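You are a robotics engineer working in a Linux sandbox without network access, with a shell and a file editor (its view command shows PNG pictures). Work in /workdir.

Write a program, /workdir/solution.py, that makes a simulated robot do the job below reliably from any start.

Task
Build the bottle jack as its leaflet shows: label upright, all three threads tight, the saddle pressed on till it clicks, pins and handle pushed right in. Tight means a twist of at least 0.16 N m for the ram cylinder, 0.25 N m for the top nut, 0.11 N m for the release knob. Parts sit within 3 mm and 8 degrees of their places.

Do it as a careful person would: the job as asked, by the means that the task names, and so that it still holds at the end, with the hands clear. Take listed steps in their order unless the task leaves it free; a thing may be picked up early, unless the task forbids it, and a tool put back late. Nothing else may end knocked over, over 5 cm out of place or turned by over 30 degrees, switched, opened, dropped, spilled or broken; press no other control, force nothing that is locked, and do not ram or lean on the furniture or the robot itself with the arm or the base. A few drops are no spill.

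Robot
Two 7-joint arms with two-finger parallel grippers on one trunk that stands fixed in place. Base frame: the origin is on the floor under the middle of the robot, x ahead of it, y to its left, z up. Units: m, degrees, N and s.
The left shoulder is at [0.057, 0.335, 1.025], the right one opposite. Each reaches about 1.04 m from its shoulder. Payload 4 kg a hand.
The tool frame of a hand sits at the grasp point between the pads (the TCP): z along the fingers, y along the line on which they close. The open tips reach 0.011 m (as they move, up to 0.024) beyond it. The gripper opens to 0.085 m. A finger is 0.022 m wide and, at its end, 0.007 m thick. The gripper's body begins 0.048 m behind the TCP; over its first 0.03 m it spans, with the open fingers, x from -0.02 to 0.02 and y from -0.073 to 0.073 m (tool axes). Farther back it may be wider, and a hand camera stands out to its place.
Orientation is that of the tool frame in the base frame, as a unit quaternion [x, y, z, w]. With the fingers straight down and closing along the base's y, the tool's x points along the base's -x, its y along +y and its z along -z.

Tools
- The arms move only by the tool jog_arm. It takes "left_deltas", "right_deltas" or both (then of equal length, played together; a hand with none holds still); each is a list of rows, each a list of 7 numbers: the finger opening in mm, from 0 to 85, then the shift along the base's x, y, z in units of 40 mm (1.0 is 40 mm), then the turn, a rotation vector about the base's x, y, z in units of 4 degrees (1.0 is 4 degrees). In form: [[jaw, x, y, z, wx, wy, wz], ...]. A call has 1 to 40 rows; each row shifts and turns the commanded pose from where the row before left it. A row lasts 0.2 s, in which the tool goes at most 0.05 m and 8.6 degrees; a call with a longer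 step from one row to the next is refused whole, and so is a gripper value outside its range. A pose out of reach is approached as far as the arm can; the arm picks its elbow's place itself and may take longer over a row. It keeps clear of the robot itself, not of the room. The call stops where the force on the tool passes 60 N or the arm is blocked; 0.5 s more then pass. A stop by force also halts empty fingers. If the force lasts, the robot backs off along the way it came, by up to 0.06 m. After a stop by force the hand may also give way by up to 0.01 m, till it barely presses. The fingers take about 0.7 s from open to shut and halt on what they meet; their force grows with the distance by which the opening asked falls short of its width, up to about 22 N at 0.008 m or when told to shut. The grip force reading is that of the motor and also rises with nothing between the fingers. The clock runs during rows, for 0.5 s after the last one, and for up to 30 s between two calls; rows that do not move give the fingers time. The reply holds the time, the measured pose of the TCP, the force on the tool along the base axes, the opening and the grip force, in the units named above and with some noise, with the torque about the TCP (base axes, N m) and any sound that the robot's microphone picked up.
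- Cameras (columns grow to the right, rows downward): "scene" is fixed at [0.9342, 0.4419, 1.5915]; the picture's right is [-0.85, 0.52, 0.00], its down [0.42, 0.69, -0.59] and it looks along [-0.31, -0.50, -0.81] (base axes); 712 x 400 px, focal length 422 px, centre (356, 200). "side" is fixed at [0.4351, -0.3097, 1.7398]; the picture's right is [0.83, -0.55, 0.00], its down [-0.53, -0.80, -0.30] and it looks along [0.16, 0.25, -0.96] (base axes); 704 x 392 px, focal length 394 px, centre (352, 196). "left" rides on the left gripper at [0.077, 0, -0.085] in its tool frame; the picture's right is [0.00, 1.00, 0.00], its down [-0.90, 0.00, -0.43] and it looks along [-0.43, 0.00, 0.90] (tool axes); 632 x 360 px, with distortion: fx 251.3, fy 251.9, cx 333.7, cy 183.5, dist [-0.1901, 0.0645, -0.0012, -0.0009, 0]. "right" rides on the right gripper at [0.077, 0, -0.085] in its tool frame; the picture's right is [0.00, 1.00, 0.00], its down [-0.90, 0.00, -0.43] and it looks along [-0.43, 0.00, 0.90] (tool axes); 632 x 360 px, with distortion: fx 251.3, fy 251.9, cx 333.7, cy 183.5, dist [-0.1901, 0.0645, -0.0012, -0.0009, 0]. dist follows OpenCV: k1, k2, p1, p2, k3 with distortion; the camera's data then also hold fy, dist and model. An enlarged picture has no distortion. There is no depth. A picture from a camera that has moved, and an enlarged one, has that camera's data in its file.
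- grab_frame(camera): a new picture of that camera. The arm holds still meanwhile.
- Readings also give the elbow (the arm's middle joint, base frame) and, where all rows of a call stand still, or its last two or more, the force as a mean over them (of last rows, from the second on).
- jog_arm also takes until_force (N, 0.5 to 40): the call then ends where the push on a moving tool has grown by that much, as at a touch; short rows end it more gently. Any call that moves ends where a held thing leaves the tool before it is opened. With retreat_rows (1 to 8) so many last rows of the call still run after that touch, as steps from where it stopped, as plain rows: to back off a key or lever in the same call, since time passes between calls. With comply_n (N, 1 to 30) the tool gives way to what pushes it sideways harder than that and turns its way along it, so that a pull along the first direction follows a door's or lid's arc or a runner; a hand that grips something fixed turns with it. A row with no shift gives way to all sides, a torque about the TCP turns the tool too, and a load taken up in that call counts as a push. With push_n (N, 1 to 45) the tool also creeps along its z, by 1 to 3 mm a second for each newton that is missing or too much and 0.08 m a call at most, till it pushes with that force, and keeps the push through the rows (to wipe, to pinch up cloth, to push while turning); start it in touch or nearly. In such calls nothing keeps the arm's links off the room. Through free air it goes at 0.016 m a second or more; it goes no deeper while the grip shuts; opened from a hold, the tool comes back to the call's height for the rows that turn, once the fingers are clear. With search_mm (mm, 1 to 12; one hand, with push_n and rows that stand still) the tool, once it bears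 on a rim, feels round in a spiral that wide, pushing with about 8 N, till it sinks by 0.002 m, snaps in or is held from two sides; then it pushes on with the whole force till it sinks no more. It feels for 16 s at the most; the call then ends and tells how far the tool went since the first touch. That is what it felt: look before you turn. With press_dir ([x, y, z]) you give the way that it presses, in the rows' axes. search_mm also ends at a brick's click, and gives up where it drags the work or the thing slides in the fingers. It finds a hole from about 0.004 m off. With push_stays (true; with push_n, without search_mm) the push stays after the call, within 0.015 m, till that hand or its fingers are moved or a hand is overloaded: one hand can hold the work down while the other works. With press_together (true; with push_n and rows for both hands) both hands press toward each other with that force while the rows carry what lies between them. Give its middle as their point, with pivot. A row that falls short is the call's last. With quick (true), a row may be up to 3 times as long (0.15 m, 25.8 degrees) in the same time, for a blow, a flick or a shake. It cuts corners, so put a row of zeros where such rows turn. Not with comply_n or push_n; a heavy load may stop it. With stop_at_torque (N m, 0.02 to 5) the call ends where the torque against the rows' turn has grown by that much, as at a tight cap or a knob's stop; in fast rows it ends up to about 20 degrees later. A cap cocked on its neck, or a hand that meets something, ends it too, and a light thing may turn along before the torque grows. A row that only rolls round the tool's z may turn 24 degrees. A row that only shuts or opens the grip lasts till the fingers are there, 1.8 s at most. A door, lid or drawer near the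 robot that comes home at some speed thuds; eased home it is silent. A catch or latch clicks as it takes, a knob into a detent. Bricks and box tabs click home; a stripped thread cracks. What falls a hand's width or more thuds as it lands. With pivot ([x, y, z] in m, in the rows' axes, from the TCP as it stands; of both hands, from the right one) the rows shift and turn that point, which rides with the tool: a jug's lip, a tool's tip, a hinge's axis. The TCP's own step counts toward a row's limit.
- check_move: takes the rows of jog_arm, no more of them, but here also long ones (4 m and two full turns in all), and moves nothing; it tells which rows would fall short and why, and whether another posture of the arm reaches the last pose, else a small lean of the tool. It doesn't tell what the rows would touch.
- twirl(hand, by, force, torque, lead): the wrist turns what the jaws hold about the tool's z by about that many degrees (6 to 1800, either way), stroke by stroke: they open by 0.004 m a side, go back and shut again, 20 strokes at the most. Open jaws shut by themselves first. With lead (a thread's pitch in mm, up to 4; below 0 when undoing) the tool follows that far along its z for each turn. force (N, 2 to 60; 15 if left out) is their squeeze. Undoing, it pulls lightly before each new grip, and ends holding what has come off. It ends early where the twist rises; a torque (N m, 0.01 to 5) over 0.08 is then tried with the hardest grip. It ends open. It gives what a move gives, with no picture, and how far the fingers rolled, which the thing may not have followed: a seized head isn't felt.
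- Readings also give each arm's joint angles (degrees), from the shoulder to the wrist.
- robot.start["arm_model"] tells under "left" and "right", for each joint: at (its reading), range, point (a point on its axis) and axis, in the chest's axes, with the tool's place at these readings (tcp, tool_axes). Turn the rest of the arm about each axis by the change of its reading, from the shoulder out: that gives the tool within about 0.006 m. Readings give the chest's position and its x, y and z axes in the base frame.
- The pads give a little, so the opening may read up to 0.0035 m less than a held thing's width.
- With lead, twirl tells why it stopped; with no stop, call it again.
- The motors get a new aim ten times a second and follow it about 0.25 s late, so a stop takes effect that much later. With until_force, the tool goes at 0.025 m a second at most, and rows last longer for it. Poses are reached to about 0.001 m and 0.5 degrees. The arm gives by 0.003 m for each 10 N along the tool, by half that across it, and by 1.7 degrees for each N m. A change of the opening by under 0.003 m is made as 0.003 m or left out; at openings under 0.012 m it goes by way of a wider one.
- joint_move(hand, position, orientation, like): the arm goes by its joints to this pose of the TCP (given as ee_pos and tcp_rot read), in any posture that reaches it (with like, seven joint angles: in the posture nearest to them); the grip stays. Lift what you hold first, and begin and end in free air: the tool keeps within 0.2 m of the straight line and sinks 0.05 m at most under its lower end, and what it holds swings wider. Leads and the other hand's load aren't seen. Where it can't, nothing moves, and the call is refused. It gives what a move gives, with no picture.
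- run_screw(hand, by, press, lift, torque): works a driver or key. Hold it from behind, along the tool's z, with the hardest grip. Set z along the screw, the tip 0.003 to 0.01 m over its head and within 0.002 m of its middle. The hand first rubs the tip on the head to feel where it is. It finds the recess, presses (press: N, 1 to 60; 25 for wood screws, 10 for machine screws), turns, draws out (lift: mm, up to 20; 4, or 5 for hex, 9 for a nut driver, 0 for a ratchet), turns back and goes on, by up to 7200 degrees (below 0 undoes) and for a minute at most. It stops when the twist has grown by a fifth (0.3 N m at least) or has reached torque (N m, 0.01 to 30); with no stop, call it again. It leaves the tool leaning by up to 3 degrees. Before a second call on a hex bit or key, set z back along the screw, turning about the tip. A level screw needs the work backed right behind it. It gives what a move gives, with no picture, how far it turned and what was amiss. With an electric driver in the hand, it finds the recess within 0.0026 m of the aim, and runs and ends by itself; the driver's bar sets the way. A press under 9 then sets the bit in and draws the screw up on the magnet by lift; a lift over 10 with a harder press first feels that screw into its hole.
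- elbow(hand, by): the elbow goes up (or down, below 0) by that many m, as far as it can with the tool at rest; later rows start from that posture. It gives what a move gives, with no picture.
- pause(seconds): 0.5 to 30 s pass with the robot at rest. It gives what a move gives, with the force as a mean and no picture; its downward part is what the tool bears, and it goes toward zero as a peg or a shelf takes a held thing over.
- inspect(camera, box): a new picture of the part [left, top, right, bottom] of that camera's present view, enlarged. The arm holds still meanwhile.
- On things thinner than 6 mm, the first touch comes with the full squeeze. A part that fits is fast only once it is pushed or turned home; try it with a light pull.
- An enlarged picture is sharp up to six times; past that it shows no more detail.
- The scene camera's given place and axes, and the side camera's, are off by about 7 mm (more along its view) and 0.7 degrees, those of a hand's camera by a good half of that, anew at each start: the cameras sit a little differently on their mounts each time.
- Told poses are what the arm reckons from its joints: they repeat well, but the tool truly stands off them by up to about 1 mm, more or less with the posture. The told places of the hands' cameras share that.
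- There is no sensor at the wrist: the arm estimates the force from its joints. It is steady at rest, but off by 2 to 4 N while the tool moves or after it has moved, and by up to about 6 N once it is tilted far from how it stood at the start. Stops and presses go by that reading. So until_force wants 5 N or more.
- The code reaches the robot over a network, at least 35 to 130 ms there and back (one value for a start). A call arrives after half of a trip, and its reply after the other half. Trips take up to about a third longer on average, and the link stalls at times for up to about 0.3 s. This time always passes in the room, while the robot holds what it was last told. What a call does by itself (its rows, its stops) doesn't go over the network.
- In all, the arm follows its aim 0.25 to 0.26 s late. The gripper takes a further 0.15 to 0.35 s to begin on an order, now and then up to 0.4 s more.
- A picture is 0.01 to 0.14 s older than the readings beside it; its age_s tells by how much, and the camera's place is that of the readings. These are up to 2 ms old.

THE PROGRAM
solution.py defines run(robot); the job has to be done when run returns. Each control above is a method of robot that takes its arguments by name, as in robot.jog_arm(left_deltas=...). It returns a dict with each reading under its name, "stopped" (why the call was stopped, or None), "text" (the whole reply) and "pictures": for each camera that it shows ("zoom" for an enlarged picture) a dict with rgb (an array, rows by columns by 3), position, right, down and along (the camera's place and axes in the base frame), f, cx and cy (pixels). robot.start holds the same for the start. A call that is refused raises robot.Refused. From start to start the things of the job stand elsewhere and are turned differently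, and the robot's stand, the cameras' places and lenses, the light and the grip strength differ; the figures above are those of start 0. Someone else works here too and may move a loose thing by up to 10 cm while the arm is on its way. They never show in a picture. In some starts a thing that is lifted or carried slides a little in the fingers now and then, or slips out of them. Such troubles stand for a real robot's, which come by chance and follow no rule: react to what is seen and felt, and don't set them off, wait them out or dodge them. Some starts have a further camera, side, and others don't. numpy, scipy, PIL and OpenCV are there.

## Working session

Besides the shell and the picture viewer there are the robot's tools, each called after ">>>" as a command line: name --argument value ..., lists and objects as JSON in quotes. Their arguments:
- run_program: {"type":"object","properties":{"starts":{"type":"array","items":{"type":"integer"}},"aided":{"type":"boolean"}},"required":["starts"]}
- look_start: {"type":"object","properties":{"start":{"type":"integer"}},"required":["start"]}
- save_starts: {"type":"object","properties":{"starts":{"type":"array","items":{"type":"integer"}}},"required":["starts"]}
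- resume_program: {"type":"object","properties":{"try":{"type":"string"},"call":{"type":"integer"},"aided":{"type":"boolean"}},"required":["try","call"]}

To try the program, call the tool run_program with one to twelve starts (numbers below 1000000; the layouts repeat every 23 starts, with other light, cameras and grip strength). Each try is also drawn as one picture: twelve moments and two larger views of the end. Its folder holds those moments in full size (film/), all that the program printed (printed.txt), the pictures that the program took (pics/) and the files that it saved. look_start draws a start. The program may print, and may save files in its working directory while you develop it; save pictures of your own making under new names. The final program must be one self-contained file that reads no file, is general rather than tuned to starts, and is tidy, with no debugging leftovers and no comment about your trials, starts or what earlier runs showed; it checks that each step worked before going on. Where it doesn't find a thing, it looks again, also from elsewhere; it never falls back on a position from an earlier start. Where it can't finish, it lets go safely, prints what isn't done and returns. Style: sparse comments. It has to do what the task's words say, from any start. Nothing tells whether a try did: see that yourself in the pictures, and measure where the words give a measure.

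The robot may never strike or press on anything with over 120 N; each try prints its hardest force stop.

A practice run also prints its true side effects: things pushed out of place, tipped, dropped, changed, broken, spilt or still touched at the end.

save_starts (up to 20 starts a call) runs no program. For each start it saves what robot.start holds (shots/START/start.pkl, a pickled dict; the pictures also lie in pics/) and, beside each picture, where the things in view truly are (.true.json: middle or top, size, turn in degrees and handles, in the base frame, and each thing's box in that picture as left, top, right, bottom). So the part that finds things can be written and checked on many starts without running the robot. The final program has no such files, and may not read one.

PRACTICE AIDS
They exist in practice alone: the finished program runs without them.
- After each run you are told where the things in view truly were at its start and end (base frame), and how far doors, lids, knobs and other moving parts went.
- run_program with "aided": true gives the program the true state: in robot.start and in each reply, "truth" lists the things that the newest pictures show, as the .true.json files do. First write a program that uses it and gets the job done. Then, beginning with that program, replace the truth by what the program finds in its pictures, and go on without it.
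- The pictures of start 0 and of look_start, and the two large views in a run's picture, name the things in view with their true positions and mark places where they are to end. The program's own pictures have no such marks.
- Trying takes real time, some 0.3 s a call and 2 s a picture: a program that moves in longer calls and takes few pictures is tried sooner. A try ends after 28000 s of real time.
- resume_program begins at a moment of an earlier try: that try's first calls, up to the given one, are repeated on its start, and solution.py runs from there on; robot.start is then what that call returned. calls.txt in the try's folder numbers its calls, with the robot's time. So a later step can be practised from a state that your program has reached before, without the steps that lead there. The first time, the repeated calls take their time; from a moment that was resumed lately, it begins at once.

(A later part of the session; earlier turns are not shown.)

```bash
cd /workdir && cat src/45_bench.py
```

```text
# ---------------------------------------------------------------- finding things

LOW, HIGH = (0.3, -0.58), (0.96, 0.48)
SURE, LIKELY, FAINT = 0.55, 0.42, 0.36


def lying(thing, T, askew=False, rise=0.25):
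    return slack(shift(apply(T, thing.shape.centre)), *(((4, 4, 3), 6) if askew else ((4, 4, rise), (0.3, 0.3, 5))))


def levelled(T):
    return shift(*T[:2, 3], TABLE) @ turn(Z, yaw_of(T))


def nearest_fit(thing, starts, view, give, others, further=()):
    """The best fit from several starts; the first of them is preferred, the further ones are a last resort."""
    best = fit(thing.shape, starts[0], [view], give, others)
    for poses, spreads, enough, margin in ((starts, FINE, 0.65, 0.02), (further, COARSE, SURE, 0.12)):
        if best.score < enough:
            fits = [fit(thing.shape, T, [view], give, others, spreads) for T in poses]
            best = max([best, *fits], key=lambda f: f.score + margin * (f is best))
    return best


def label_pose(T, views, others):
    """The tank's pose with its label toward -x and upright, and whether an end of the label was in sight."""
    degrees, heights = np.arange(0, 360, 2), np.arange(23.5, 77)
    normals = circle(1, 0, len(degrees))
    points = apply(T, (28 * normals + heights[:, None, None] * Z) * MM).reshape(-1, 3)
    yellow = np.zeros(len(points))
    for view in views:
        facing = (unit(view.eye - points) * np.tile(normals @ T[:3, :3].T, (len(heights), 1))).sum(1) > 0.2
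        shows = facing & view.inside(view.project(points)[0]) & ~hidden(points, view.eye, [*view.screens, *others])
        r, g, b = ((view.colours(points) + 10) / view.white).T
        yellow += shows * ((g - b > 0.25 * r) * 1.0 - ((g < 0.65 * r) & (g - b < 0.15 * r)))
    windows = np.sign(yellow).reshape(len(heights), -1) @ (abs(wrap(degrees[:, None] - degrees)) < 63)
    votes = windows[6:-6].mean(0)
    likely = votes > votes.max() - 1.2
    middle = np.degrees(np.angle(np.exp(1j * np.radians(degrees[likely])).sum()))
    upright = (windows[-3:] - windows[:3]).mean(0)[votes.argmax()] > -15
    T = T @ turn(Z, middle + 180)
    return T if upright else T @ turn(X, 180, TANK.centre), likely.sum() < 6 and votes.max() > 6


def socket_pose(T, view, others):
    """The ram's pose, turned end for end if the end in sight is not the one expected."""
    ends = [T, T @ turn(Y, 180, RAM.centre)]
    for k, face in enumerate(end @ mm(z=149) for end in ends):
        if unit(view.eye - pos(face)) @ face[:3, 2] > 0.35:
            found = fit(SOCKET, face, [view], slack(face, 1, 0.5), others, FINE)
            if found.length > 25 * MM and not 0.06 < found.score < 0.3:
                return ends[k if found.score > 0.06 else 1 - k]
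    return T


class Bench:
    """What is known of the things on the bench. A thing's T is None while it is held or lost."""

    def __init__(self):
        self.things = {thing.name: thing for thing in catalogue()}
        self.fixtures = [thing for thing in self.things.values() if not isinstance(thing, Part)]
        self.parts = [thing for thing in self.things.values() if isinstance(thing, Part)]
        self.base, self.origin = self.things["base"], None

    def solids(self, *without):
        return [s for thing in self.things.values() if thing not in without for s in thing.solids]

    def obstacles(self, *without):
        return self.solids(*without) + [s.moved(self.origin) for s in ROOM if self.origin is not None]

    def level(self, point):
        """The height of the top that lies under this point."""
        slabs = [thing.solids[0] for thing in self.fixtures if thing.T is not None]
        return max([s.high[2] for s in slabs if (abs(s.local(point)) < s.size)[:2].all()], default=TABLE)

    def put(self, thing, T):
        if thing is self.base and thing.T is not None:
            for part in self.parts:
                if part.fitted:
                    part.T = T @ inv(thing.T) @ part.T
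        thing.T = T

    def inland(self, points):
        """How far the points are from the table's front edge."""
        return apply(inv(self.origin), points)[..., 0] - FRONT * MM

    def gap(self, thing, T):
        """How far the thing at T is from touching anything; well below zero where it cannot be."""
        hull, centre = apply(T, thing.shape.hull), apply(T, thing.shape.centre)
        if self.inland(centre) < 0 or clearance(apply(inv(self.origin), [centre]), ROOM, MM)[0] < 0:
            return -1
        twins = [other for other in self.parts if other is not thing and other.shape is thing.shape and other.T is not None]
        return min(clearance(hull, [*self.solids(thing), EASEL.moved(self.origin)], 0.02).min(), hull[:, 2].min() - TABLE,
                   *(2 * norm(other.centre - centre) - 0.025 for other in twins))

    def appraise(self, thing, T, views, spreads, by_colour=False, askew=False):
        """Fits the thing in each view by itself and scores the mean pose by its edges, its colour and past misses."""
        others = self.solids(thing)
        if askew:
            T = fit(thing.shape, T, views, lying(thing, T, True), others, spreads[:3]).T
        fits = [fit(thing.shape, T, [view], lying(thing, T), others, spreads) for view in views]
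        weights = np.array([f.length for f in fits]) + 1e-9
        score = np.average([f.score for f in fits], weights=weights)
        trust = weights * np.array([f.score + 0.01 for f in fits]) ** 4
        T = blend(fits[0].T, fits[-1].T, trust[-1] / trust.sum())
        if by_colour or thing.soft:
            score *= min(0.3 + np.mean(sum((view.tinted(thing, f.T, others) for f, view in zip(fits, views)), []) or [0]), 1)
        if askew:
            score *= np.clip(1.2 - abs(self.gap(thing, T)) / (15 * MM), 0, 1)
        return Fit(T, score * thing.discount(T), weights.sum())

    def claim(self, thing, mosaics):
        for view in mosaics:
            view.claim(thing.shape, self.appraise(thing, thing.T, [view], (2, 1)).T, self.solids(thing))

    def stays(self, thing, mosaics):
        """Whether the thing plainly is where it was last seen."""
        if thing.T is None:
            return False
        found = self.appraise(thing, thing.T, mosaics, (3, 1.6, 0.9), askew=thing.askew)
        if found.score < 0.5 or norm(apply(found.T, thing.shape.centre) - thing.centre) > 5 * MM:
            return False
        self.claim(thing, mosaics)
        return True

    def identify(self, thing, candidates, mosaics, arms, needed, by_colour=False, askew=False):
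        """Takes the candidate that enlarged pictures bear out best, if one is good enough, and gives its score."""
        fits = [self.appraise(thing, T, mosaics, (3, 1.6, 0.9), by_colour, askew) for T in candidates]
        best = None
        for rough in sorted(fits, key=lambda f: -f.score)[:4]:
            if rough.score < 0.25 or best and best.score > rough.score - 0.05:
                break
            views = mosaics if thing in self.fixtures else [arm.shoot(apply(rough.T, thing.shape.hull), 6) for arm in arms]
            found = rough if thing in self.fixtures else self.appraise(thing, rough.T, views, (2, 1, 0.6, 0.4), by_colour, askew)
            if found.score > (best.score if best else max(needed, thing.bar)):
                best, seen = found, views
        if not best:
            return 0
        T = label_pose(best.T, seen, self.solids(thing))[0] if thing.shape is TANK else best.T
        self.put(thing, levelled(T) if thing in self.fixtures else T)
        thing.askew = askew
        self.claim(thing, mosaics)
        return best.score

    def revisit(self, part, mosaics, arms):
        """Looks for a part where it lay last and in its seat."""
        board, seat = self.things[part.seat[0]].T, part.seat[1]
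        places = ([] if part.T is None or part.askew else [part.T]) + ([] if board is None else [board @ seat])
        if not self.identify(part, places, mosaics, arms, LIKELY) and part.T is not None:
            part.vanish()

    def resting(self, thing, mosaics, rest=0, level=TABLE):
        """Candidates for a thing that lies in one of its rests on a top at that level."""
        pose, span = thing.rests[rest]
        found = list(islice(hunt(thing, [(shift(z=level) @ pose, span)], mosaics, LOW, HIGH), 40))
        if thing in self.fixtures:
            return [T @ turn(Z, a, thing.shape.centre) for T in found[:3] for a in (0, 180)]
        found = [T for T in found if abs(self.level(apply(T, thing.shape.centre)) - level) < 3 * MM]
        return [T for T in found if self.gap(thing, T) > -5 * MM][:8]

    def leaning(self, part, near, mosaics):
        """Candidates for a part that is propped on something, near a point and up to 50 mm over it."""
        leans = [(shift(z=near[2] + 25 * MM) @ T, span) for T, span in part.leans]
        found = hunt(part, leans, mosaics, near[:2] - 0.085, near[:2] + 0.085, np.arange(-25, 26, 5) * MM)
        return list(islice((T for T in found if -6 * MM < self.gap(part, T) < 5 * MM), 16))

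    def search(self, part, mosaics, arms, needed):
        """Looks for a part in every way that it can lie."""
        ways = product(range(len(part.rests)), (TABLE, TABLE + 18 * MM))
        resting = [T for rest, level in ways for T in self.resting(part, mosaics, rest, level)]
        leaning = [] if part.last is None else self.leaning(part, np.r_[part.last[:2], TABLE], mosaics)
        if part.soft and part.offered:
            leaning += self.leaning(part, pos(self.base.T @ part.goal), mosaics)
        score = self.identify(part, resting, mosaics, arms, needed, True)
        self.identify(part, leaning, mosaics, arms, max(score, needed) + 0.04, True, True)

    def survey(self, arms, due, needed):
        """Looks over the table from where the hands are; due is the part that may have dropped into its place."""
        mosaics = [arm.overlook(LOW, HIGH) for arm in arms]
        for thing in self.fixtures:
            if not self.stays(thing, mosaics):
                self.identify(thing, self.resting(thing, mosaics), mosaics, arms, LIKELY, True)
        if self.base.T is None:
            return
        self.origin = self.base.T if self.origin is None else self.origin
        for part in self.parts:
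            if part.fitted:
                self.claim(part, mosaics)
            elif part is due or not self.stays(part, mosaics):
                self.revisit(part, mosaics, arms)
        place = self.base.T @ due.goal @ due.sag
        if due.T is None and due.offered and not due.soft:
            due.fitted = self.identify(due, [place @ mm(z=due.drop)], mosaics, arms, SURE) > 0
        missing = sorted((part for part in self.parts if part.T is None), key=lambda part: -part.shape.radius)
        for part in missing:
            if part.last is None:
                self.identify(part, self.resting(part, mosaics), mosaics, arms, SURE, True)
        for part in missing:
            if part.T is None:
                self.search(part, mosaics, arms, needed if part is due else LIKELY)
        if due.offered and due.soft and due.T is not None:
            due.fitted = norm((due.centre - pos(place))[:2]) < 4 * MM and abs(due.T[2, 2]) > 0.93
        elif due.offered and due.soft:
            due.T = place
            due.fitted = any(self.height(due, arm, range(0, 17, 4), 0.75) is not None for arm in arms)
            due.T = due.T if due.fitted else None

    def spot(self, arm, thing):
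        """Measures a lying thing from close by."""
        view = arm.shoot(apply(thing.T, thing.shape.hull), 14)
        starts = [mm(x, y) @ thing.T for x, y in product((0, -3, 3), repeat=2)]
        starts += [thing.T @ turn(Z, a) for a in (20, 40) if thing.shape is NUT]
        give, others = lying(thing, thing.T, thing.askew, 1.5), self.solids(thing)
        found = nearest_fit(thing, starts, view, give, others)
        if thing.shape is LEVER:
            over = nearest_fit(thing, [T @ turn(Y, 180, LEVER.centre) for T in starts], view, give, others)
            found = max(found, over, key=lambda f: f.length * (f.score - 0.3) + 10 * MM * (f is found))
        off_colour = thing.soft and np.mean(view.tinted(thing, found.T, []) or [1]) < 0.25
        if found.score < thing.bar * thing.discount(thing.T) or off_colour:
            thing.misses.append(thing.centre)
            thing.vanish()
            raise Trouble(f"the {thing.name} is not where it was seen")
        thing.T = socket_pose(found.T, view, others) if thing.shape is RAM else found.T

    def fit_base(self, arm, others):
        view = arm.shoot(apply(self.base.T, BASE.hull))
        flat = levelled(self.base.T)
        starts = [shift(way) @ flat for way in (0 * Z, *circle(4 * MM, 0, 4))]
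        further = [shift(way) @ flat for way in (*circle(10 * MM, 0, 6), *circle(20 * MM, 0, 10))]
        give = slack(flat @ mm(0, -34, 20), (2, 2, 0.5), (0.2, 0.2, 2))
        return nearest_fit(self.base, starts, view, give, [*self.solids(self.base), *others], further)

    def spot_base(self, arm, others=()):
        """Measures the base anew; where this hand sees little of it, the other one has to see it in its place."""
        def unmoved(found):
            return found.score > 0.33 and apart(found.T, self.base.T)[0] < 5 * MM
        found = self.fit_base(arm, others)
        if found.score > LIKELY:
            moved = apart(found.T, self.base.T)[0] > 8 * MM
            self.put(self.base, found.T)
            if moved:
                self.spot_base(arm, others)
        elif found.length > 60 * MM and not unmoved(found):
            if not unmoved(self.fit_base(arm.partner, [*others, *arm.fingers(), *arm.bulk(arm.q)[:2]])):
                raise Trouble("the base is not where it was seen")

    def spot_load(self, arm, view):
        """Measures how the held part sits in the fingers, where it may have slid or swung."""
        part, T = arm.load, arm.T @ arm.held
        if part.soft:
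            pinch = arm.T @ mm(-10, 0, tip_reach(4) - 1)
            found = fit(part.shape, T, [view], slack(pinch, (1, 0.3, 1), (2.5, 2.5, 2.5)), (), (2.5, *FINE))
            arm.held = inv(arm.T) @ (found.T if found.score > FAINT else T)
            return True
        pinch = arm.T @ mm(z=tip_reach(arm.opening) - 7)
        found = fit(part.shape, T, [view], slack(pinch, (0.8, 0.3, 0.4), (0.4, 0.8, 0.4)), (), FINE)
        if found.score < 0.65:
            starts = [mm(z=-down) @ turn(arm.T[:3, 1], swing, pos(pinch)) @ T for down in (0, 3, 6, 10) for swing in (0, -7, 7)]
            loose = nearest_fit(part, starts, view, slack(pinch, (4, 0.4, 4), (0.6, 8, 1)), ())
            found = loose if loose.score > found.score + 0.07 else found
        if found.score > 0.25:
            arm.held = inv(arm.T) @ found.T
        return found.score > 0.25

    def spot_place(self, arm):
        """Measures where the held part is to go on the jack."""
        part = arm.load
        into, load = self.things[part.into], part.shape.placed(arm.T @ arm.held)
        self.spot_base(arm, load)
        mouth = apply(self.base.T @ part.goal @ mm(z=part.entry), circle(0.035, 0, 8))
        view = arm.shoot(mouth, 12)
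        give = slack(shift(mouth.mean(0)), (1, 1, 0.3), (0.3, 0.3, 0.3 if into is self.base else 1))
        if into.shape is LEVER:
            into.T = self.base.T @ into.goal
            give = slack(into.T, (0.7, 0.7, 0.25), (0.25, 0.5, 2))
        found = fit(into.shape, into.T, [view], give, self.solids(into) + load, (2, *FINE))
        seen = found.T if found.score > LIKELY else into.T
        if into.shape is LEVER:
            return seen @ inv(into.goal) @ part.goal
        return shift(apply(seen @ inv(into.T), mouth.mean(0)) - mouth.mean(0)) @ self.base.T @ part.goal

    def home(self, part):
        """The pose of a fitted part once it is right in."""
        place = self.base.T @ part.goal @ part.sag
        return frame(pos(place), part.T[:3, 1], place[:3, 2])

    def height(self, part, arm, around, black=0.6):
        """How many mm short of its place a fitted part is, looked for at these heights; None if it is not there."""
        place = self.home(part)
        view = arm.shoot(apply(place @ mm(z=np.mean(around)), part.shape.hull), 14)
        starts, others = [place @ mm(z=z) for z in around], self.solids(part)
        if part.soft:
            fits = [Fit(T, np.mean(view.tinted(part, T, others, black) or [0]), 0) for T in starts]
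        else:
            give = slack(place, (0.6, 0.6, 6), (1, 1, 15 if part.shape is NUT else 2))
            if part.shape is HANDLE:
                give = slack(place, (0.8, 0.8, 6), (5, 5, 1))
            fits = [fit(part.shape, T, [view], give, others, COARSE[part.shape is not HANDLE:]) for T in starts]
        found = max(fits, key=lambda f: f.score)
        if found.score < FAINT:
            return None
        part.T = socket_pose(found.T, view, others) if part.shape is RAM else found.T
        return (inv(place) @ found.T)[2, 3] / MM

    def free_spots(self, part, count):
        """Spots on the table, some way apart, with the most room round them."""
        grid = apply(self.origin, np.array(list(product(range(-215, 140, 20), range(-400, 330, 20), [12]))) * MM)
        space = np.minimum(clearance(grid, self.obstacles(part), 0.1), self.inland(grid))
        worth = space - 0.15 * np.hypot(grid[:, 0] - 0.5, grid[:, 1])
        spots = []
        for i in np.argsort(-worth):
            if len(spots) < count and space[i] > 0.035 and all(norm(grid[i, :2] - other) > 0.05 for other in spots):
                spots.append(grid[i, :2])
        return spots
```

```bash
cd /workdir && cat src/50_plan.py
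```

```text
# ---------------------------------------------------------------- planning

BACK = 40
HOVER = 12
Stance = namedtuple("Stance", "cost arm hold tool look postures")


def gaps(points, poses, solids, reach):
    """For each pose of the tool, how much room these points have to spare."""
    world = points[:, :3] @ poses[:, :3, :3].transpose(0, 2, 1) + poses[:, None, :3, 3]
    return (clearance(world, solids, reach + points[:, 3].max()) - points[:, 3]).min(1)


class Site:
    """A pose T at which to take hold of a part or let go of it, over a top at level, with the way out for the part.
    The target of a site on the jack is the point that the hand's camera has to see past the part."""

    def __init__(self, part, T, out, level, solids, toll=0.0, target=None, grips=None, sweep=0, lean=EYE):
        self.part, self.T, self.out, self.level, self.solids, self.toll = part, T @ lean, out, level, solids, toll
        self.target, self.grips, self.sweep, self.lean = target, grips or part.grips, sweep, lean
        self.estimates, self.stances = {}, {}

    def estimate(self, arm):
        """The cost of each hold at each spin, going by tilt, reach, balance and the top alone."""
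        if arm not in self.estimates:
            grips, linkage = self.grips, arm.linkage
            tools = self.T @ grips.tools
            tilt = np.degrees(np.arccos(np.clip(-tools[..., 2, 2], -1, 1)))
            wrist = linkage.wrist(tools)
            reach = np.max([np.linalg.norm(wrist + way, axis=-1) for way in (0, self.out, -BACK * MM * tools[..., :3, 2])], 0)
            lever = ((grips.spots - self.part.middle) @ self.T[:3, :3].T * np.cross(tools[..., :3, 1], Z)).sum(-1)
            lever = np.abs(lever) / (self.part.overhang * MM) * self.out.any()
            cost = grips.costs + (tilt / 55) ** 2 + (np.maximum(reach - 0.68, 0) / 0.035) ** 3 + lever ** 2
            cost += (np.maximum(-arm.side * wrist[..., 1] - 0.35, 0) / 0.15) ** 2
            ok = (tilt < 76) & (lever < 1.5)
            if self.target is not None:
                ok &= grips.fit_for_jack
                cost += 2 * np.maximum(tools[..., :3, 0] @ self.T[:3, 2], 0)
            elif self.out.any() and not self.part.soft:
                slant = np.abs(tools[..., 2, 1])
                ok &= slant < 0.6
                cost += 4 * slant + MAKESHIFT * (slant > 0.27)
            ok &= (reach < linkage.FARTHEST) & (np.linalg.norm(wrist, axis=-1) > linkage.NEAREST)
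            corners, up = grips.corners[np.nonzero(ok)[1]], tools[ok][:, None, 2]
            ok[ok] = ((corners[..., :3] * up[..., :3]).sum(-1) + up[..., 3] - corners[..., 3]).min(1, initial=9) > self.level
            self.estimates[arm] = np.where(ok, cost, np.inf).astype(np.float32)
        return self.estimates[arm]

    def stance(self, arm, index):
        """The best way for that arm to take that hold here, with all obstacles and its joints' limits weighed."""
        if (arm, index) not in self.stances:
            costs, best = self.estimate(arm)[:, index], Stance(np.inf, *[None] * 5)
            for spin in np.argsort(costs):
                if costs[spin] + 0.3 >= best.cost:
                    break
                found = self.weigh(arm, self.grips.holds[index], self.T @ self.grips.tools[spin, index], costs[spin])
                best = found if found and found.cost < best.cost else best
            self.stances[arm, index] = best
        return self.stances[arm, index]

    def weigh(self, arm, hold, tool, cost):
        near = [tool @ turn(Z, a) for a in np.linspace(0, self.sweep, 1 + abs(self.sweep) // 15)]
        near += [tool @ mm(z=-d) for d in (BACK / 2, BACK)]
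        points = hand_points(round(hold.width + hold.gap), False)
        spare = gaps(points, np.array(near), self.solids, 6 * MM).min()
        shut = gaps(hand_points(round(hold.width), False), tool[None], self.solids, 6 * MM)[0]
        if spare < 0 or self.out.any() and shut < (-0.9 if self.part.soft else 0.5) * MM:
            return None
        look = self.lookout(hold, tool)
        away = [shift(self.out / 2) @ tool, shift(self.out) @ tool, look] if self.out.any() else []
        if away and gaps(hand_points(round(hold.width), True), np.array(away), self.solids, MM).min() < 0:
            return None
        postures, strain = arm.linkage.postures(np.array([near[-1], *near[:-2], *away]))
        if len(postures):
            bones = arm.linkage.bones(arm.linkage.forward(postures.reshape(-1, 7))[1]).reshape(len(postures), -1, 3)
            apart_from = clearance(bones, arm.partner.bulk(arm.partner.home), 0.12) - 0.025
            free = np.min([clearance(bones, self.solids, 0.1), bones[..., 2] - TABLE, apart_from], (0, 2)) > 0.075
            postures, strain = postures[free], strain[free]
        if not len(postures) or arm.linkage.reach(look) > arm.linkage.FARTHEST:
            return None
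        high = points[apply(tool, points[:, :3])[:, 2] > self.level + 9 * MM]
        crowding = max(1 - gaps(high, tool[None], self.solids, 6 * MM)[0] / (6 * MM), 0)
        return Stance(cost + crowding + strain.min() / 2, arm, hold, tool, look, postures[strain < strain.min() + 0.7])

    def lookout(self, hold, tool):
        """Where the hand waits with the part: at the end of the way out, or beside it so that the target shows."""
        hover = shift(self.out) @ tool
        if self.target is None:
            return hover
        axis = self.T[:3, 2]
        aside = unit(np.cross(axis, np.cross(axis, tool[:3, 0])))
        screens = [s.moved(hover) for s in gripper(round(hold.width))[0]] + self.part.shape.placed(shift(self.out) @ self.T)
        offsets = np.r_[np.outer((0, 12, 24, 36), aside), np.outer((26, -26), np.cross(axis, aside))] * MM
        seen = ~hidden(self.target - offsets - aside * 3 * MM, pos(hover @ MOUNT), screens)
        hulls = apply(shift(self.out) @ self.T, self.part.shape.hull) + offsets[:, None]
        free = clearance(hulls, self.solids, 5 * MM).min(1) > 4 * MM
        return shift(offsets[(seen & free).argmax()]) @ hover

    def best(self, arms):
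        """The best stance here over all holds."""
        choices = sorted((cost, k, index) for k, arm in enumerate(arms) for index, cost in enumerate(self.estimate(arm).min(0)))
        best = Stance(np.inf, *[None] * 5)
        for cost, k, index in choices:
            if cost + 0.3 >= best.cost:
                break
            best = min(best, self.stance(arms[k], index), key=lambda stance: stance.cost)
        return best


Move = namedtuple("Move", "total start end pick place")


def first_move(starts, stops, goals, arms):
    """The first move of the cheapest chain of up to three that takes a part from a start over stops to a goal."""
    sites = starts + stops + goals
    costs = np.array([[site.estimate(arm).min(0) + 0.5 for arm in arms] for site in sites])
    shape, costs = costs.shape[1:], costs.reshape(len(sites), -1)
    tolls, known = np.array([site.toll for site in sites]), set()
    for _ in range(2500):
        at, legs, ends = np.where(np.arange(len(sites)) < len(starts), tolls, np.inf), [], []
        for _ in range(3 if stops else 1):
            taken = at[:, None] + costs
            given = taken.min(0) + costs
            at = given.min(1) + tolls
            legs.append((taken.argmin(0), given.argmin(1)))
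            ends.append(at[-len(goals):].copy())
            at[:len(starts)] = at[-len(goals):] = np.inf
        last, goal = np.unravel_index(np.argmin(ends), np.shape(ends))
        if ends[last][goal] == np.inf:
            return None
        site, chain = len(sites) - len(goals) + goal, []
        for came, holds in legs[last::-1]:
            chain += [(site, holds[site]), (came[holds[site]], holds[site])]
            site = chain[-1][0]

        def stance(site, hold):
            k, index = np.unravel_index(hold, shape)
            return sites[site].stance(arms[k], index)
        fresh = [link for link in [chain[0], *chain[:0:-1]] if link not in known]
        if not fresh:
            return Move(ends[last][goal], sites[chain[-1][0]], sites[chain[-2][0]], stance(*chain[-1]), stance(*chain[-2]))
        known.add(fresh[0])
        costs[fresh[0]] = stance(*fresh[0]).cost
    return None


def find_route(arm, targets, solids):
    """Postures that take the arm, and what it holds, to one of the target postures clear of everything."""
    linkage, points = arm.linkage, hand_points(round(arm.opening), True)
    if arm.load:
        points = np.r_[points, np.c_[apply(arm.held, arm.load.shape.hull[::3]), 0 * arm.load.shape.hull[::3, 0]]]
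    solids = solids + [block(-700, 700, -900, 900, -100, 0, shift(0.9, 0, TABLE))]
    targets = sorted(targets, key=lambda q: np.abs(q - arm.q).max() + np.abs(q - arm.q).sum() / 3)

    start = linkage.bones(linkage.forward(arm.q)[1])
    berth, nearest = min(0.06, clearance(start, solids, 0.1).min() - 3 * MM), min(0.12, start[0, -1, 0] - 3 * MM)

    def passes(a, b, ends, spare, ramp):
        tools, joints, _ = linkage.forward(np.linspace(a, b, int(np.abs(b - a).max() / 2.5) + 2))
        gone = np.abs(tools[:, None] - ends)[..., :3, :].max(2) @ (0.04, 0.04, 0.04, 1)
        need = np.minimum((spare + ramp * gone).min(1), 25 * MM)
        bones = linkage.bones(joints)
        return ((linkage.reach(tools[1:]) < 0.733).all() and (bones[:, -1, 0] > nearest).all()
                and clearance(bones, solids, 0.1).min() > berth and (gaps(points, tools, solids, 25 * MM) >= need).all())

    def lifted(q, rise, back):
        tool = linkage.forward(q)[0][0]
        inward = -unit(linkage.wrist(tool) * (1, 1, 0)) * (linkage.reach(tool) > 0.62)
        return linkage.raised(q, rise * unit(Z + inward / 3 - back * tool[:3, 2]))

    rng = np.random.default_rng(0)
    rises = [(0, 0), (0.06, 0), (0, 0.06), (0.06, 0.06), (0.12, 0.06), (0.06, 0.12), (0.14, 0.14), (0.22, 0.22)]
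    for k, (first, second) in enumerate(rises + list(rng.uniform(0.03, 0.25, (60, 2)))):
        for q, back in product(targets[:2], (0, 4)):
            ends = linkage.forward([arm.q, q])[0]
            spare = gaps(points, ends, solids, 25 * MM)
            spare = np.minimum(spare * 0.6, (spare[0], 25 * MM)) - MM
            vias = [lifted(end, rise, back) for end, rise in ((arm.q, first), (q, second)) if rise]
            if k >= len(rises):
                vias.insert(1, lifted(np.mean(vias, axis=0) + rng.normal(0, 12, 7), 0.1, 0))
            if all(passes(a, b, ends, spare, 3 / (15 + k)) for a, b in zip([arm.q, *vias], [*vias, q])):
                return [*vias, q]
    return None
```

```bash
cd /workdir && cat src/60_job.py
```

```text
# ---------------------------------------------------------------- the job

LOOKOUTS = [(0.50, 0.22, 1.17), (0.60, 0.21, 1.08), (0.44, 0.30, 1.10), (0.56, 0.30, 1.13)]
NUDGES = [(0, 0), (1, 0), (-1, 0), (0, 0), (0, 1), (0, -1), (2, 0), (-2, 0), (0, 2), (0, -2)]
Thread = namedtuple("Thread", "lead torque grips stroke")
THREADS = {"release knob": Thread(1.25, 0.19, (twists(25, 15), (28, 208)), 75),
           "ram cylinder": Thread(1.5, 0.28, (twists(31.8, 92), ROUND), 0),
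           "top nut": Thread(1.5, 0.38, (twists(44, 13.5), range(0, 360, 60)), 0)}
Push = namedtuple("Push", "forces floor opening tilts sweep", defaults=(1.8, 0, (0, 15, -15, 30), 0))
LEVEL_PUSH = Push((10, 10, 14), 0.8, tilts=(45, 60, 75))
PUSHES = {"O-ring": Push((25, 35, 40), 6.5, 44, (0, 3, -3)), "wiper ring": Push((12, 20, 28), 1.8, 28, (0, 3, -3), 90),
          "saddle": Push((48, 48), -np.inf), "post pin": LEVEL_PUSH, "plunger pin": LEVEL_PUSH, "handle": LEVEL_PUSH}


class Job:
    def __init__(self, robot):
        self.arms = [Arm(robot, name) for name in ("left", "right")]
        self.arms[0].partner, self.arms[1].partner = self.arms[::-1]
        self.bench, self.surveys = Bench(), 0

    # ---- getting about

    def swing(self, arm, postures, T):
        solids = self.bench.obstacles() + arm.partner.bulk(arm.partner.q)
        for escape in (Z, Z - X, Z - X):
            route = find_route(arm, postures, solids)
            if route:
                for via in route[:-1]:
                    arm.swing(via)
                return arm.swing(route[-1], T)
            arm.move(shift(escape * 30 * MM) @ arm.aim, 8, 12)
        raise Trouble(f"there is no clear way for the {arm.name} arm")

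    def park(self, arm):
        if np.abs(arm.q - arm.home).max() > 3:
            self.swing(arm, [arm.home], arm.park)

    def travel(self, arm, postures, T):
        self.park(arm.partner)
        self.swing(arm, postures, T)

    def approach(self, stance):
        arm, opening = stance.arm, stance.hold.width + stance.hold.gap
        if opening < arm.opening - 3:
            arm.grip(opening)
        self.travel(arm, stance.postures[:, 0], stance.tool @ mm(z=-BACK))
        if abs(opening - arm.opening) > 3:
            arm.grip(opening)

    def close_in(self, arm, tool):
        arm.engaged = True
        legs = [(tool @ mm(z=-BACK + 10), 10), (tool @ mm(z=-7), 5), (tool, 2)]
        if not arm.glide(legs, 9) and apart(arm.T, tool)[0] > 2.5 * MM:
            raise Trouble(f"the {arm.name} hand met something on its way in")

    def let_go(self, arm):
        part, arm.load = arm.load, None
        part.T = arm.T @ arm.held
        arm.grip(arm.hold.width + arm.hold.gap * 0.7)
        self.withdraw(arm)

    def withdraw(self, arm):
        arm.glide([(arm.aim @ mm(z=-8), 3), (arm.aim @ mm(z=-BACK), 10)], None)
        arm.engaged = False

    def survey(self, due):
        """Looks over the table, from one place after another, till the base and the part that is due are found."""
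        for needed in [LIKELY] * len(LOOKOUTS) + [FAINT] * 2:
            x, y, z = LOOKOUTS[self.surveys % len(LOOKOUTS)]
            self.surveys += 1
            for arm in sorted(self.arms, key=lambda arm: arm.side * arm.T[1, 3]):
                T = upright((x, y * arm.side, z), X)
                self.swing(arm, arm.linkage.easiest(T), T)
                arm.grip(85)
            self.bench.survey(self.arms, due, needed)
            if self.bench.base.T is not None and due.T is not None:
                return
        raise Stuck(f"the {due.name if self.bench.base.T is not None else 'base'} is nowhere to be seen")

    # ---- carrying

    def starts(self, part):
        poses = [part.T] + [part.reversed()] * part.either_end
        solids, level = self.bench.obstacles(part), self.bench.level(part.centre)
        out = Z * 28 * MM
        if part.fitted:
            place = self.bench.base.T @ part.goal
            out = place[:3, 2] * (part.clear + HOVER) * MM - (part.centre - apply(place, part.shape.centre))
        leans = [turn(Y, a, part.middle) for a in ((0, 12, -12) if part.shape is LEVER else (0,))]
        return [Site(part, T, out, level, solids, lean=lean) for T in poses for lean in leans]

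    def goals(self, part, grips=None):
        place, solids = self.bench.base.T @ part.goal, self.bench.obstacles(part)
        return [Site(part, place @ mm(z=short), place[:3, 2] * (part.clear + HOVER - short) * MM, TABLE, solids, 1.5 * k,
                     pos(place @ mm(z=part.clear)), grips) for k, short in enumerate(part.shorts)]

    def stops(self, part, grips=None, count=10, drop=0):
        solids, sites, level = self.bench.obstacles(part), [], TABLE - drop * MM
        for (x, y), (k, (rest, span)) in product(self.bench.free_spots(part, count), enumerate(part.rests)):
            for yaw in range(0, span or (360 if len(part.spins) == 1 else 1), 30):
                T = shift(x, y, TABLE) @ turn(Z, yaw) @ rest
                if clearance(apply(T, part.shape.hull[::4]), solids, 0.02).min() > 0.015:
                    sites.append(Site(part, T, Z * 25 * MM, level, solids, 3 + 2 * bool(k), grips=grips))
        return sites

    def plan(self, part):
        starts, goals = self.starts(part), self.goals(part)
        move = first_move(starts, [], goals, self.arms)
        if not move or move.total > 7:
            move = first_move(starts, self.stops(part), goals, self.arms) or move
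        move = move or first_move(starts, self.stops(part, drop=7), goals, self.arms)
        if not move:
            raise Trouble(f"there is no way to take the {part.name} to its place")
        return move

    def take(self, part, site, stance):
        """Picks the part up, unless a close look shows that the plan has to be made anew."""
        arm, hold = stance.arm, stance.hold
        self.approach(stance)
        part.T = site.T @ inv(site.lean)
        self.bench.spot(arm, part)
        tool = part.T @ site.lean @ inv(site.T) @ stance.tool
        distance, turned = apart(tool, stance.tool)
        if distance > 7 * MM or turned > 7:
            return False
        try:
            self.close_in(arm, tool @ hold.dip)
            self.squeeze(arm, part, hold)
        except Trouble:
            part.grips.shun(hold)
            raise
        arm.held = shift(pos(inv(arm.T) @ tool) * (1, 0, 1)) @ inv(stance.tool) @ site.T
        arm.load, arm.hold = part, hold
        part.vanish(part.T)
        part.offered = True
        arm.glide([(shift(unit(site.out) * 5 * MM) @ tool, 1.5), (shift(site.out) @ tool, 6)], None)
        arm.engaged = False
        return True

    def squeeze(self, arm, part, hold):
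        arm.grip(0)
        if not max(hold.width - 3.5, 1.5) < arm.opening < hold.width + 2.5:
            if arm.opening < 2 and not part.soft:
                part.misses.append(part.centre)
            arm.grip(hold.width + hold.gap)
            raise Trouble(f"the fingers did not close on the {part.name}")

    def present_grips(self, arm):
        hold = arm.hold._replace(T=inv(arm.held), spot=apply(inv(arm.held), Z * 0.017))
        return Grips([hold], arm.load.spins)

    def set_down(self, arm, site, stance):
        part, held, wanted = arm.load, arm.held, stance.tool @ arm.held
        self.travel(arm, stance.postures[:, -1], stance.look)
        self.bench.spot_load(arm, arm.shoot_load(Z * 15 * MM))
        if arm.slid_from(held):
            return self.set_aside(arm)
        wanted = shift(apply(site.T - wanted, part.shape.centre)) @ wanted
        tool = wanted @ inv(arm.held)
        arm.engaged = True
        arm.glide([(mm(z=15) @ tool, 6), (mm(z=5) @ tool, 3), (mm(z=-0.5) @ tool, 1.2)], 7)
        self.let_go(arm)
        part.T = wanted

    def set_aside(self, arm):
        """Puts the held part on a free spot of the table."""
        for count, drop in ((10, 0), (30, 4), (30, 12)):
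            sites = self.stops(arm.load, self.present_grips(arm), count, drop)
            for site in sorted(sites, key=lambda site: site.toll + site.estimate(arm).min()):
                stance = site.best([arm])
                if stance.cost < np.inf:
                    return self.set_down(arm, site, stance)
        raise Trouble(f"there is no room to put the {arm.load.name} down")

    def offer_anew(self, arm):
        """Finds another way into the jack for a part that has slid in the fingers."""
        site = min(self.goals(arm.load, self.present_grips(arm)), key=lambda site: site.toll + site.best([arm]).cost)
        stance = site.best([arm])
        return self.insert(arm, site, stance) if stance.cost < np.inf else self.set_aside(arm)

    def insert(self, arm, site, stance):
        """Leads the held part into its place, with small shifts where it catches, and lets go of it."""
        part, bench, held = arm.load, self.bench, arm.held
        place = bench.base.T @ part.goal
        short = (inv(place) @ site.T)[2, 3] / MM
        spin = turn(Z, yaw_of(inv(place) @ stance.tool @ arm.held))
        unsure = turn(Z, 0 if part.shape is LEVER else yaw_of(inv(place) @ stance.tool @ MOUNT @ turn(Y, -90)))
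        depth = 0 if part.shape is CYLINDER else short
        wall = apply(inv(arm.held), Z * tip_reach(4) * MM - X * 11 * MM)
        side = unit(wall * (1, 1, 0)) * MM
        cocked = shift(-1.2 * side) @ turn(np.cross(side, Z), 10, wall) if part.shape is WIPER else EYE
        self.travel(arm, stance.postures[:, -1], stance.look)
        for tries, nudge in enumerate(NUDGES):
            if not bench.spot_load(arm, arm.shoot_load(place[:3, 2] * 15 * MM)):
                return self.set_aside(arm)
            if arm.slid_from(held):
                return self.offer_anew(arm)
            place = bench.spot_place(arm) @ mm(*(unsure[:2, :2] @ nudge * part.play))

            def tool(height):
                return place @ mm(z=height) @ spin @ cocked @ inv(arm.held)

            def remaining():
                return (inv(place) @ arm.T @ arm.held)[2, 3] / MM
            room = gaps(hand_points(round(arm.opening), False), tool(short)[None], bench.obstacles(), MM)[0]
            if room < -(2.5 + 3 * part.soft) * MM:
                return self.set_aside(arm)
            heights = [(part.clear + HOVER - 3, 8), (part.entry + 3, 5), (part.entry - 5, 1.2), (depth + 5, 4), (depth, 1.2)]
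            arm.engaged = True
            arm.glide([(tool(max(height, depth)), step) for height, step in heights], 7)
            if part.shape is WIPER:
                arm.move(shift((place @ spin)[:3, :3] @ side * 2.8) @ arm.aim, 1)
            on_ring = part.shape is TANK and 1.5 < remaining() < part.entry + 4
            if on_ring:
                arm.bear(-Z, 15, remaining() - 1)
            left = remaining()
            wrong_end = part.shape is CYLINDER and left < short / 2
            inside = not wrong_end and left < short + np.clip((part.entry - short) / 2, 2.5, 4) or on_ring and tries > 1
            if not inside and not wrong_end and left < part.entry - 1:
                inside = not arm.move(tool(left + 4), 1, 7)
            if inside:
                self.let_go(arm)
                part.T, part.fitted = place @ part.sag @ mm(z=min(left, part.drop)) @ spin, True
                return
            arm.glide([(tool(min(left + 5, part.clear)), 2), (tool(part.clear + HOVER), 6), (stance.look, 8)], None)
            arm.engaged = False
            if wrong_end:
                arm.held, part.either_end = arm.held @ turn(Y, 180, CYLINDER.centre), False
                return self.set_aside(arm)
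        raise Trouble(f"the {part.name} does not go in")

    def bring(self, part):
        for _ in range(8):
            if part.T is None:
                self.survey(part)
            if part.fitted:
                return
            self.carry(part, self.plan(part))
        raise Trouble(f"the {part.name} did not get to its place")

    def carry(self, part, move):
        if self.take(part, move.start, move.pick):
            put = self.set_down if move.end.target is None else self.insert
            put(move.pick.arm, move.end, move.place)

    # ---- working on a part that is in

    def stand_at(self, part, T, grips, sweep=0):
        """Takes a hand to the jack, ready to work on the part at T, and gives the arm and the tool's pose there."""
        before = self.bench.base.T
        stance = Site(part, T, np.zeros(3), TABLE, self.bench.obstacles(part), grips=grips, sweep=sweep).best(self.arms)
        if stance.cost == np.inf:
            raise Trouble(f"no hand can get at the {part.name}")
        self.approach(stance)
        self.bench.spot_base(stance.arm)
        return stance.arm, self.bench.base.T @ inv(before) @ stance.tool

    def measure(self, part, arm, around):
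        self.bench.spot_base(arm)
        height = self.bench.height(part, arm, around)
        return self.miss(part) if height is None else height

    def miss(self, part):
        part.vanish(part.T)
        raise Trouble(f"the {part.name} is not on the jack")

    def screw(self, part):
        thread, place = THREADS[part.name], self.bench.base.T @ part.goal
        spin = yaw_of(inv(place) @ part.T) if part.shape is NUT else 0
        arm, tool = self.stand_at(part, place @ mm(z=part.drop) @ turn(Z, spin), Grips(*thread.grips), thread.stroke)
        before = self.measure(part, arm, (0, part.drop, part.drop + 4))
        self.close_in(arm, tool)
        rolled, tight = 0, 0
        while tight < 2:
            if rolled > 2400:
                raise Trouble(f"the {part.name} does not get tight")
            if thread.stroke and rolled:
                arm.grip(thread.grips[0][0].width + 10)
                arm.move(shift(z=max(arm.T[2, 3] - tool[2, 3], -part.drop * MM)) @ tool)
            arm.order("twirl", None, hand=arm.name, by=thread.stroke or 720, force=15, torque=thread.torque, lead=thread.lead)
            rolled += arm.rolled()
            tight = tight + 1 if "torque asked for" in arm.text else 0
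            if "nothing" in arm.text:
                raise Trouble(f"the fingers missed the {part.name}")
        arm.grip(thread.grips[0][0].width + 10)
        self.withdraw(arm)
        arm.move(tool @ mm(z=-BACK))
        if self.measure(part, arm, (0, part.drop)) > max(2, before - part.drop / 2):
            raise Trouble(f"the {part.name} is not screwed down")

    def press(self, part, push, force):
        """Pushes the part down its axis with the fingertips and gives the arm and the height at which they stopped."""
        top, place = part.shape.at[:, 2].max() / MM, self.bench.base.T @ part.goal
        axis, above = place[:3, 2], max((inv(place) @ part.T)[2, 3] / MM, part.soft * part.shorts[0]) + 6
        line = part.T if part.shape is HANDLE else frame(pos(place), part.T[:3, 1], axis)
        start = shift(axis * above * MM - axis * (axis @ (pos(line) - pos(place)))) @ line
        arm, tool = self.stand_at(part, start, Grips(pokes(top, push.tilts, push.opening)), push.sweep)
        self.close_in(arm, tool)
        for over in (tool @ turn(Z, a) for a in sorted({0, push.sweep})):
            arm.move(over)
            arm.move(shift(-axis * (above + 2.5) * MM) @ over, 1, 6)
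            reached = above + axis @ (pos(arm.T) - pos(tool)) / MM
            if force and reached > push.floor:
                reached -= arm.bear(-axis, force, reached - push.floor)
            arm.move(over, 4)
        self.withdraw(arm)
        return arm, reached

    def click(self, part):
        push = PUSHES[part.name]
        for force in push.forces:
            arm, reached = self.press(part, push, force)
            if arm.clicked:
                break
        if min(reached, self.measure(part, arm, (0, 4))) > 2:
            self.refit(part, "did not click")

    def push_home(self, part):
        push = PUSHES.get(part.name, Push((0, 12, 20)))
        for force in push.forces:
            arm, reached = self.press(part, push, force)
            height = self.measure(part, arm, range(0, 17 if part.soft else 9, 4))
            seen_home = height < 2 and (push is LEVEL_PUSH or part.shape is O_RING)
            if seen_home or reached < push.floor + 0.2 and push is not LEVEL_PUSH:
                return
        self.refit(part, "does not go right in")

    def refit(self, part, fault):
        """Takes a part that sits badly out and puts it in anew."""
        self.carry(part, self.plan(part))
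        raise Trouble(f"the {part.name} {fault}")

    def behold(self, arm, part):
        """Looks at a standing part from the robot's side; gives the picture and how high the part stands."""
        heading = unit(X - 0.6 * arm.side * Y)
        T = upright(part.centre + 0.16 * (Z - heading), heading) @ turn(Y, -25)
        self.travel(arm, arm.linkage.easiest(T), T)
        arm.grip(85)
        height = self.measure(part, arm, (0, 4, 8))
        view = arm.shoot(apply(part.T, part.shape.hull))
        seen = fit(part.shape, part.T, [view], lying(part, part.T), self.bench.solids(part)).T
        view.T = shift(pos(part.T) - pos(seen)) @ view.T
        return view, height, pos(part.T)

    def settle_tank(self, part):
        """Turns the label to the front and pushes the tank down on its O-ring."""
        for tries, force in enumerate((28, 28, 35, 42, 45)):
            views, heights, places = zip(*(self.behold(arm, part) for arm in self.arms))
            views[0].T = shift(places[1] - places[0]) @ views[0].T
            part.T, sure = label_pose(part.T, views, self.bench.solids(part))
            if part.T[2, 2] < 0:
                self.refit(part, "was upside down")
            off, high = yaw_of(inv(self.bench.base.T) @ part.T), np.mean(heights) > 1.2 + 0.3 * tries
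            if sure and abs(off) < 4 and not high:
                return
            by, firm = np.clip(off, -100, 100), high and abs(off) < 30
            arm, tool = self.stand_at(part, part.T, Grips(twists(55.6, 58 if firm else 86, 14)), int(by))
            self.close_in(arm, tool)
            arm.grip(0)
            arm.move(tool @ turn(Z, by))
            if firm:
                arm.bear(-Z, force)
            arm.grip(68)
            self.withdraw(arm)
            part.T = part.T @ turn(Z, -by)
        self.refit(part, "does not sit right")

    def finish(self, part):
        if part.name in THREADS:
            self.screw(part)
        elif part.shape is TANK:
            self.settle_tank(part)
        elif part.soft:
            self.push_home(part)
        else:
            arm = min(self.arms, key=lambda arm: norm(pos(arm.T) - part.centre))
            height = self.measure(part, arm, sorted({0, part.drop, *part.shorts, part.entry / 2}))
            if part.shape is RAM and part.T[2, 2] < 0:
                self.refit(part, "was upside down")
            elif part.shape is SADDLE:
                self.click(part)
            elif height > 3.5 or part.name in PUSHES:
                self.push_home(part)
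        part.T = self.bench.home(part)

    # ---- the whole

    def beyond_reach(self, T):
        """By how much the jack's axis is too far away for a hand to stand upright over it."""
        return min(norm((pos(T) - arm.linkage.shoulder)[:2]) for arm in self.arms) - 0.686

    def draw_base_in(self):
        bench, base = self.bench, self.bench.base
        others, hull = bench.obstacles(base), apply(base.T, BASE.hull[::2])
        ways = pos(bench.origin) - pos(base.T) + np.array(list(product(range(-40, 1, 4), range(-40, 41, 4), [0]))) * MM
        ways = [way for way in ways * (1, 1, 0) if apart(shift(way) @ base.T, bench.origin)[0] < 0.042]
        way = max(ways, key=lambda way: clearance(np.r_[hull + way, hull + way / 2], others, 0.012).min() - norm(way) / 8
                  - 5 * max(self.beyond_reach(shift(way) @ base.T) + 3 * MM, 0))
        holds = pinches(66, 12, mm(z=24), bites=(3, 5), sides=(0,), tilts=range(-30, 31, 15))
        arm, tool = self.stand_at(Part("base", BASE, [], None, EYE, 0, middle=(0, 0, 24)), base.T, Grips(holds))
        self.close_in(arm, tool)
        arm.grip(0)
        start = pos(arm.T)
        for _ in range(4):
            arm.move(shift((start + way - pos(arm.T)) * (1, 1, 0)) @ arm.aim, 3)
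        bench.put(base, shift((pos(arm.T) - start) * (1, 1, 0)) @ base.T)
        arm.move(shift((pos(arm.T) - start) * (1, 1, 0)) @ tool, 3)
        arm.grip(78)
        self.withdraw(arm)
        bench.spot_base(arm)

    def recover(self):
        """Frees the hands: puts down what they hold and backs them out of the work."""
        for arm in self.arms:
            if arm.load:
                if arm.engaged:
                    arm.move(mm(z=25) @ arm.aim, 4, 15)
                self.set_aside(arm)
            elif arm.engaged:
                if arm.jaw == 0 and arm.opening > 2:
                    arm.grip(arm.opening + 9)
                self.withdraw(arm)

    def install(self, part):
        for attempt in range(8):
            try:
                self.recover()
                if attempt or part.T is None:
                    self.survey(part)
                for _ in range(2):
                    if self.beyond_reach(self.bench.base.T) > 0 and not any(other.fitted for other in self.bench.parts):
                        self.draw_base_in()
                self.bring(part)
                return self.finish(part)
            except Trouble as trouble:
                print(f"{part.name}: {trouble}")
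        raise Stuck(f"the {part.name} could not be fitted")

    def prepare(self):
        for arm in self.arms:
            for height in (1120, 1160, 1200):
                arm.move(mm(z=height - arm.T[2, 3] / MM) @ arm.aim, 30)
                if arm.calibrate():
                    break

    def leave(self):
        """Lets go of everything and takes the hands away."""
        with suppress(Trouble):
            self.recover()
        for arm in self.arms:
            with suppress(Trouble):
                if arm.load:
                    arm.move(shift(z=TABLE - arm.T[2, 3]) @ arm.aim, 5, 7)
                    self.let_go(arm)
        for arm in self.arms:
            try:
                self.park(arm)
            except Trouble:
                arm.move(mm(z=100) @ arm.aim, 10, 15)

    def run(self):
        steps = list(self.bench.parts)
        try:
            self.prepare()
            while steps:
                self.install(steps[0])
                steps.pop(0)
        except (Stuck, Trouble) as reason:
            print(f"Stopped because {reason}. Not done:", ", ".join(part.name for part in steps))
        self.leave()


def run(robot):
    Job(robot).run()
```

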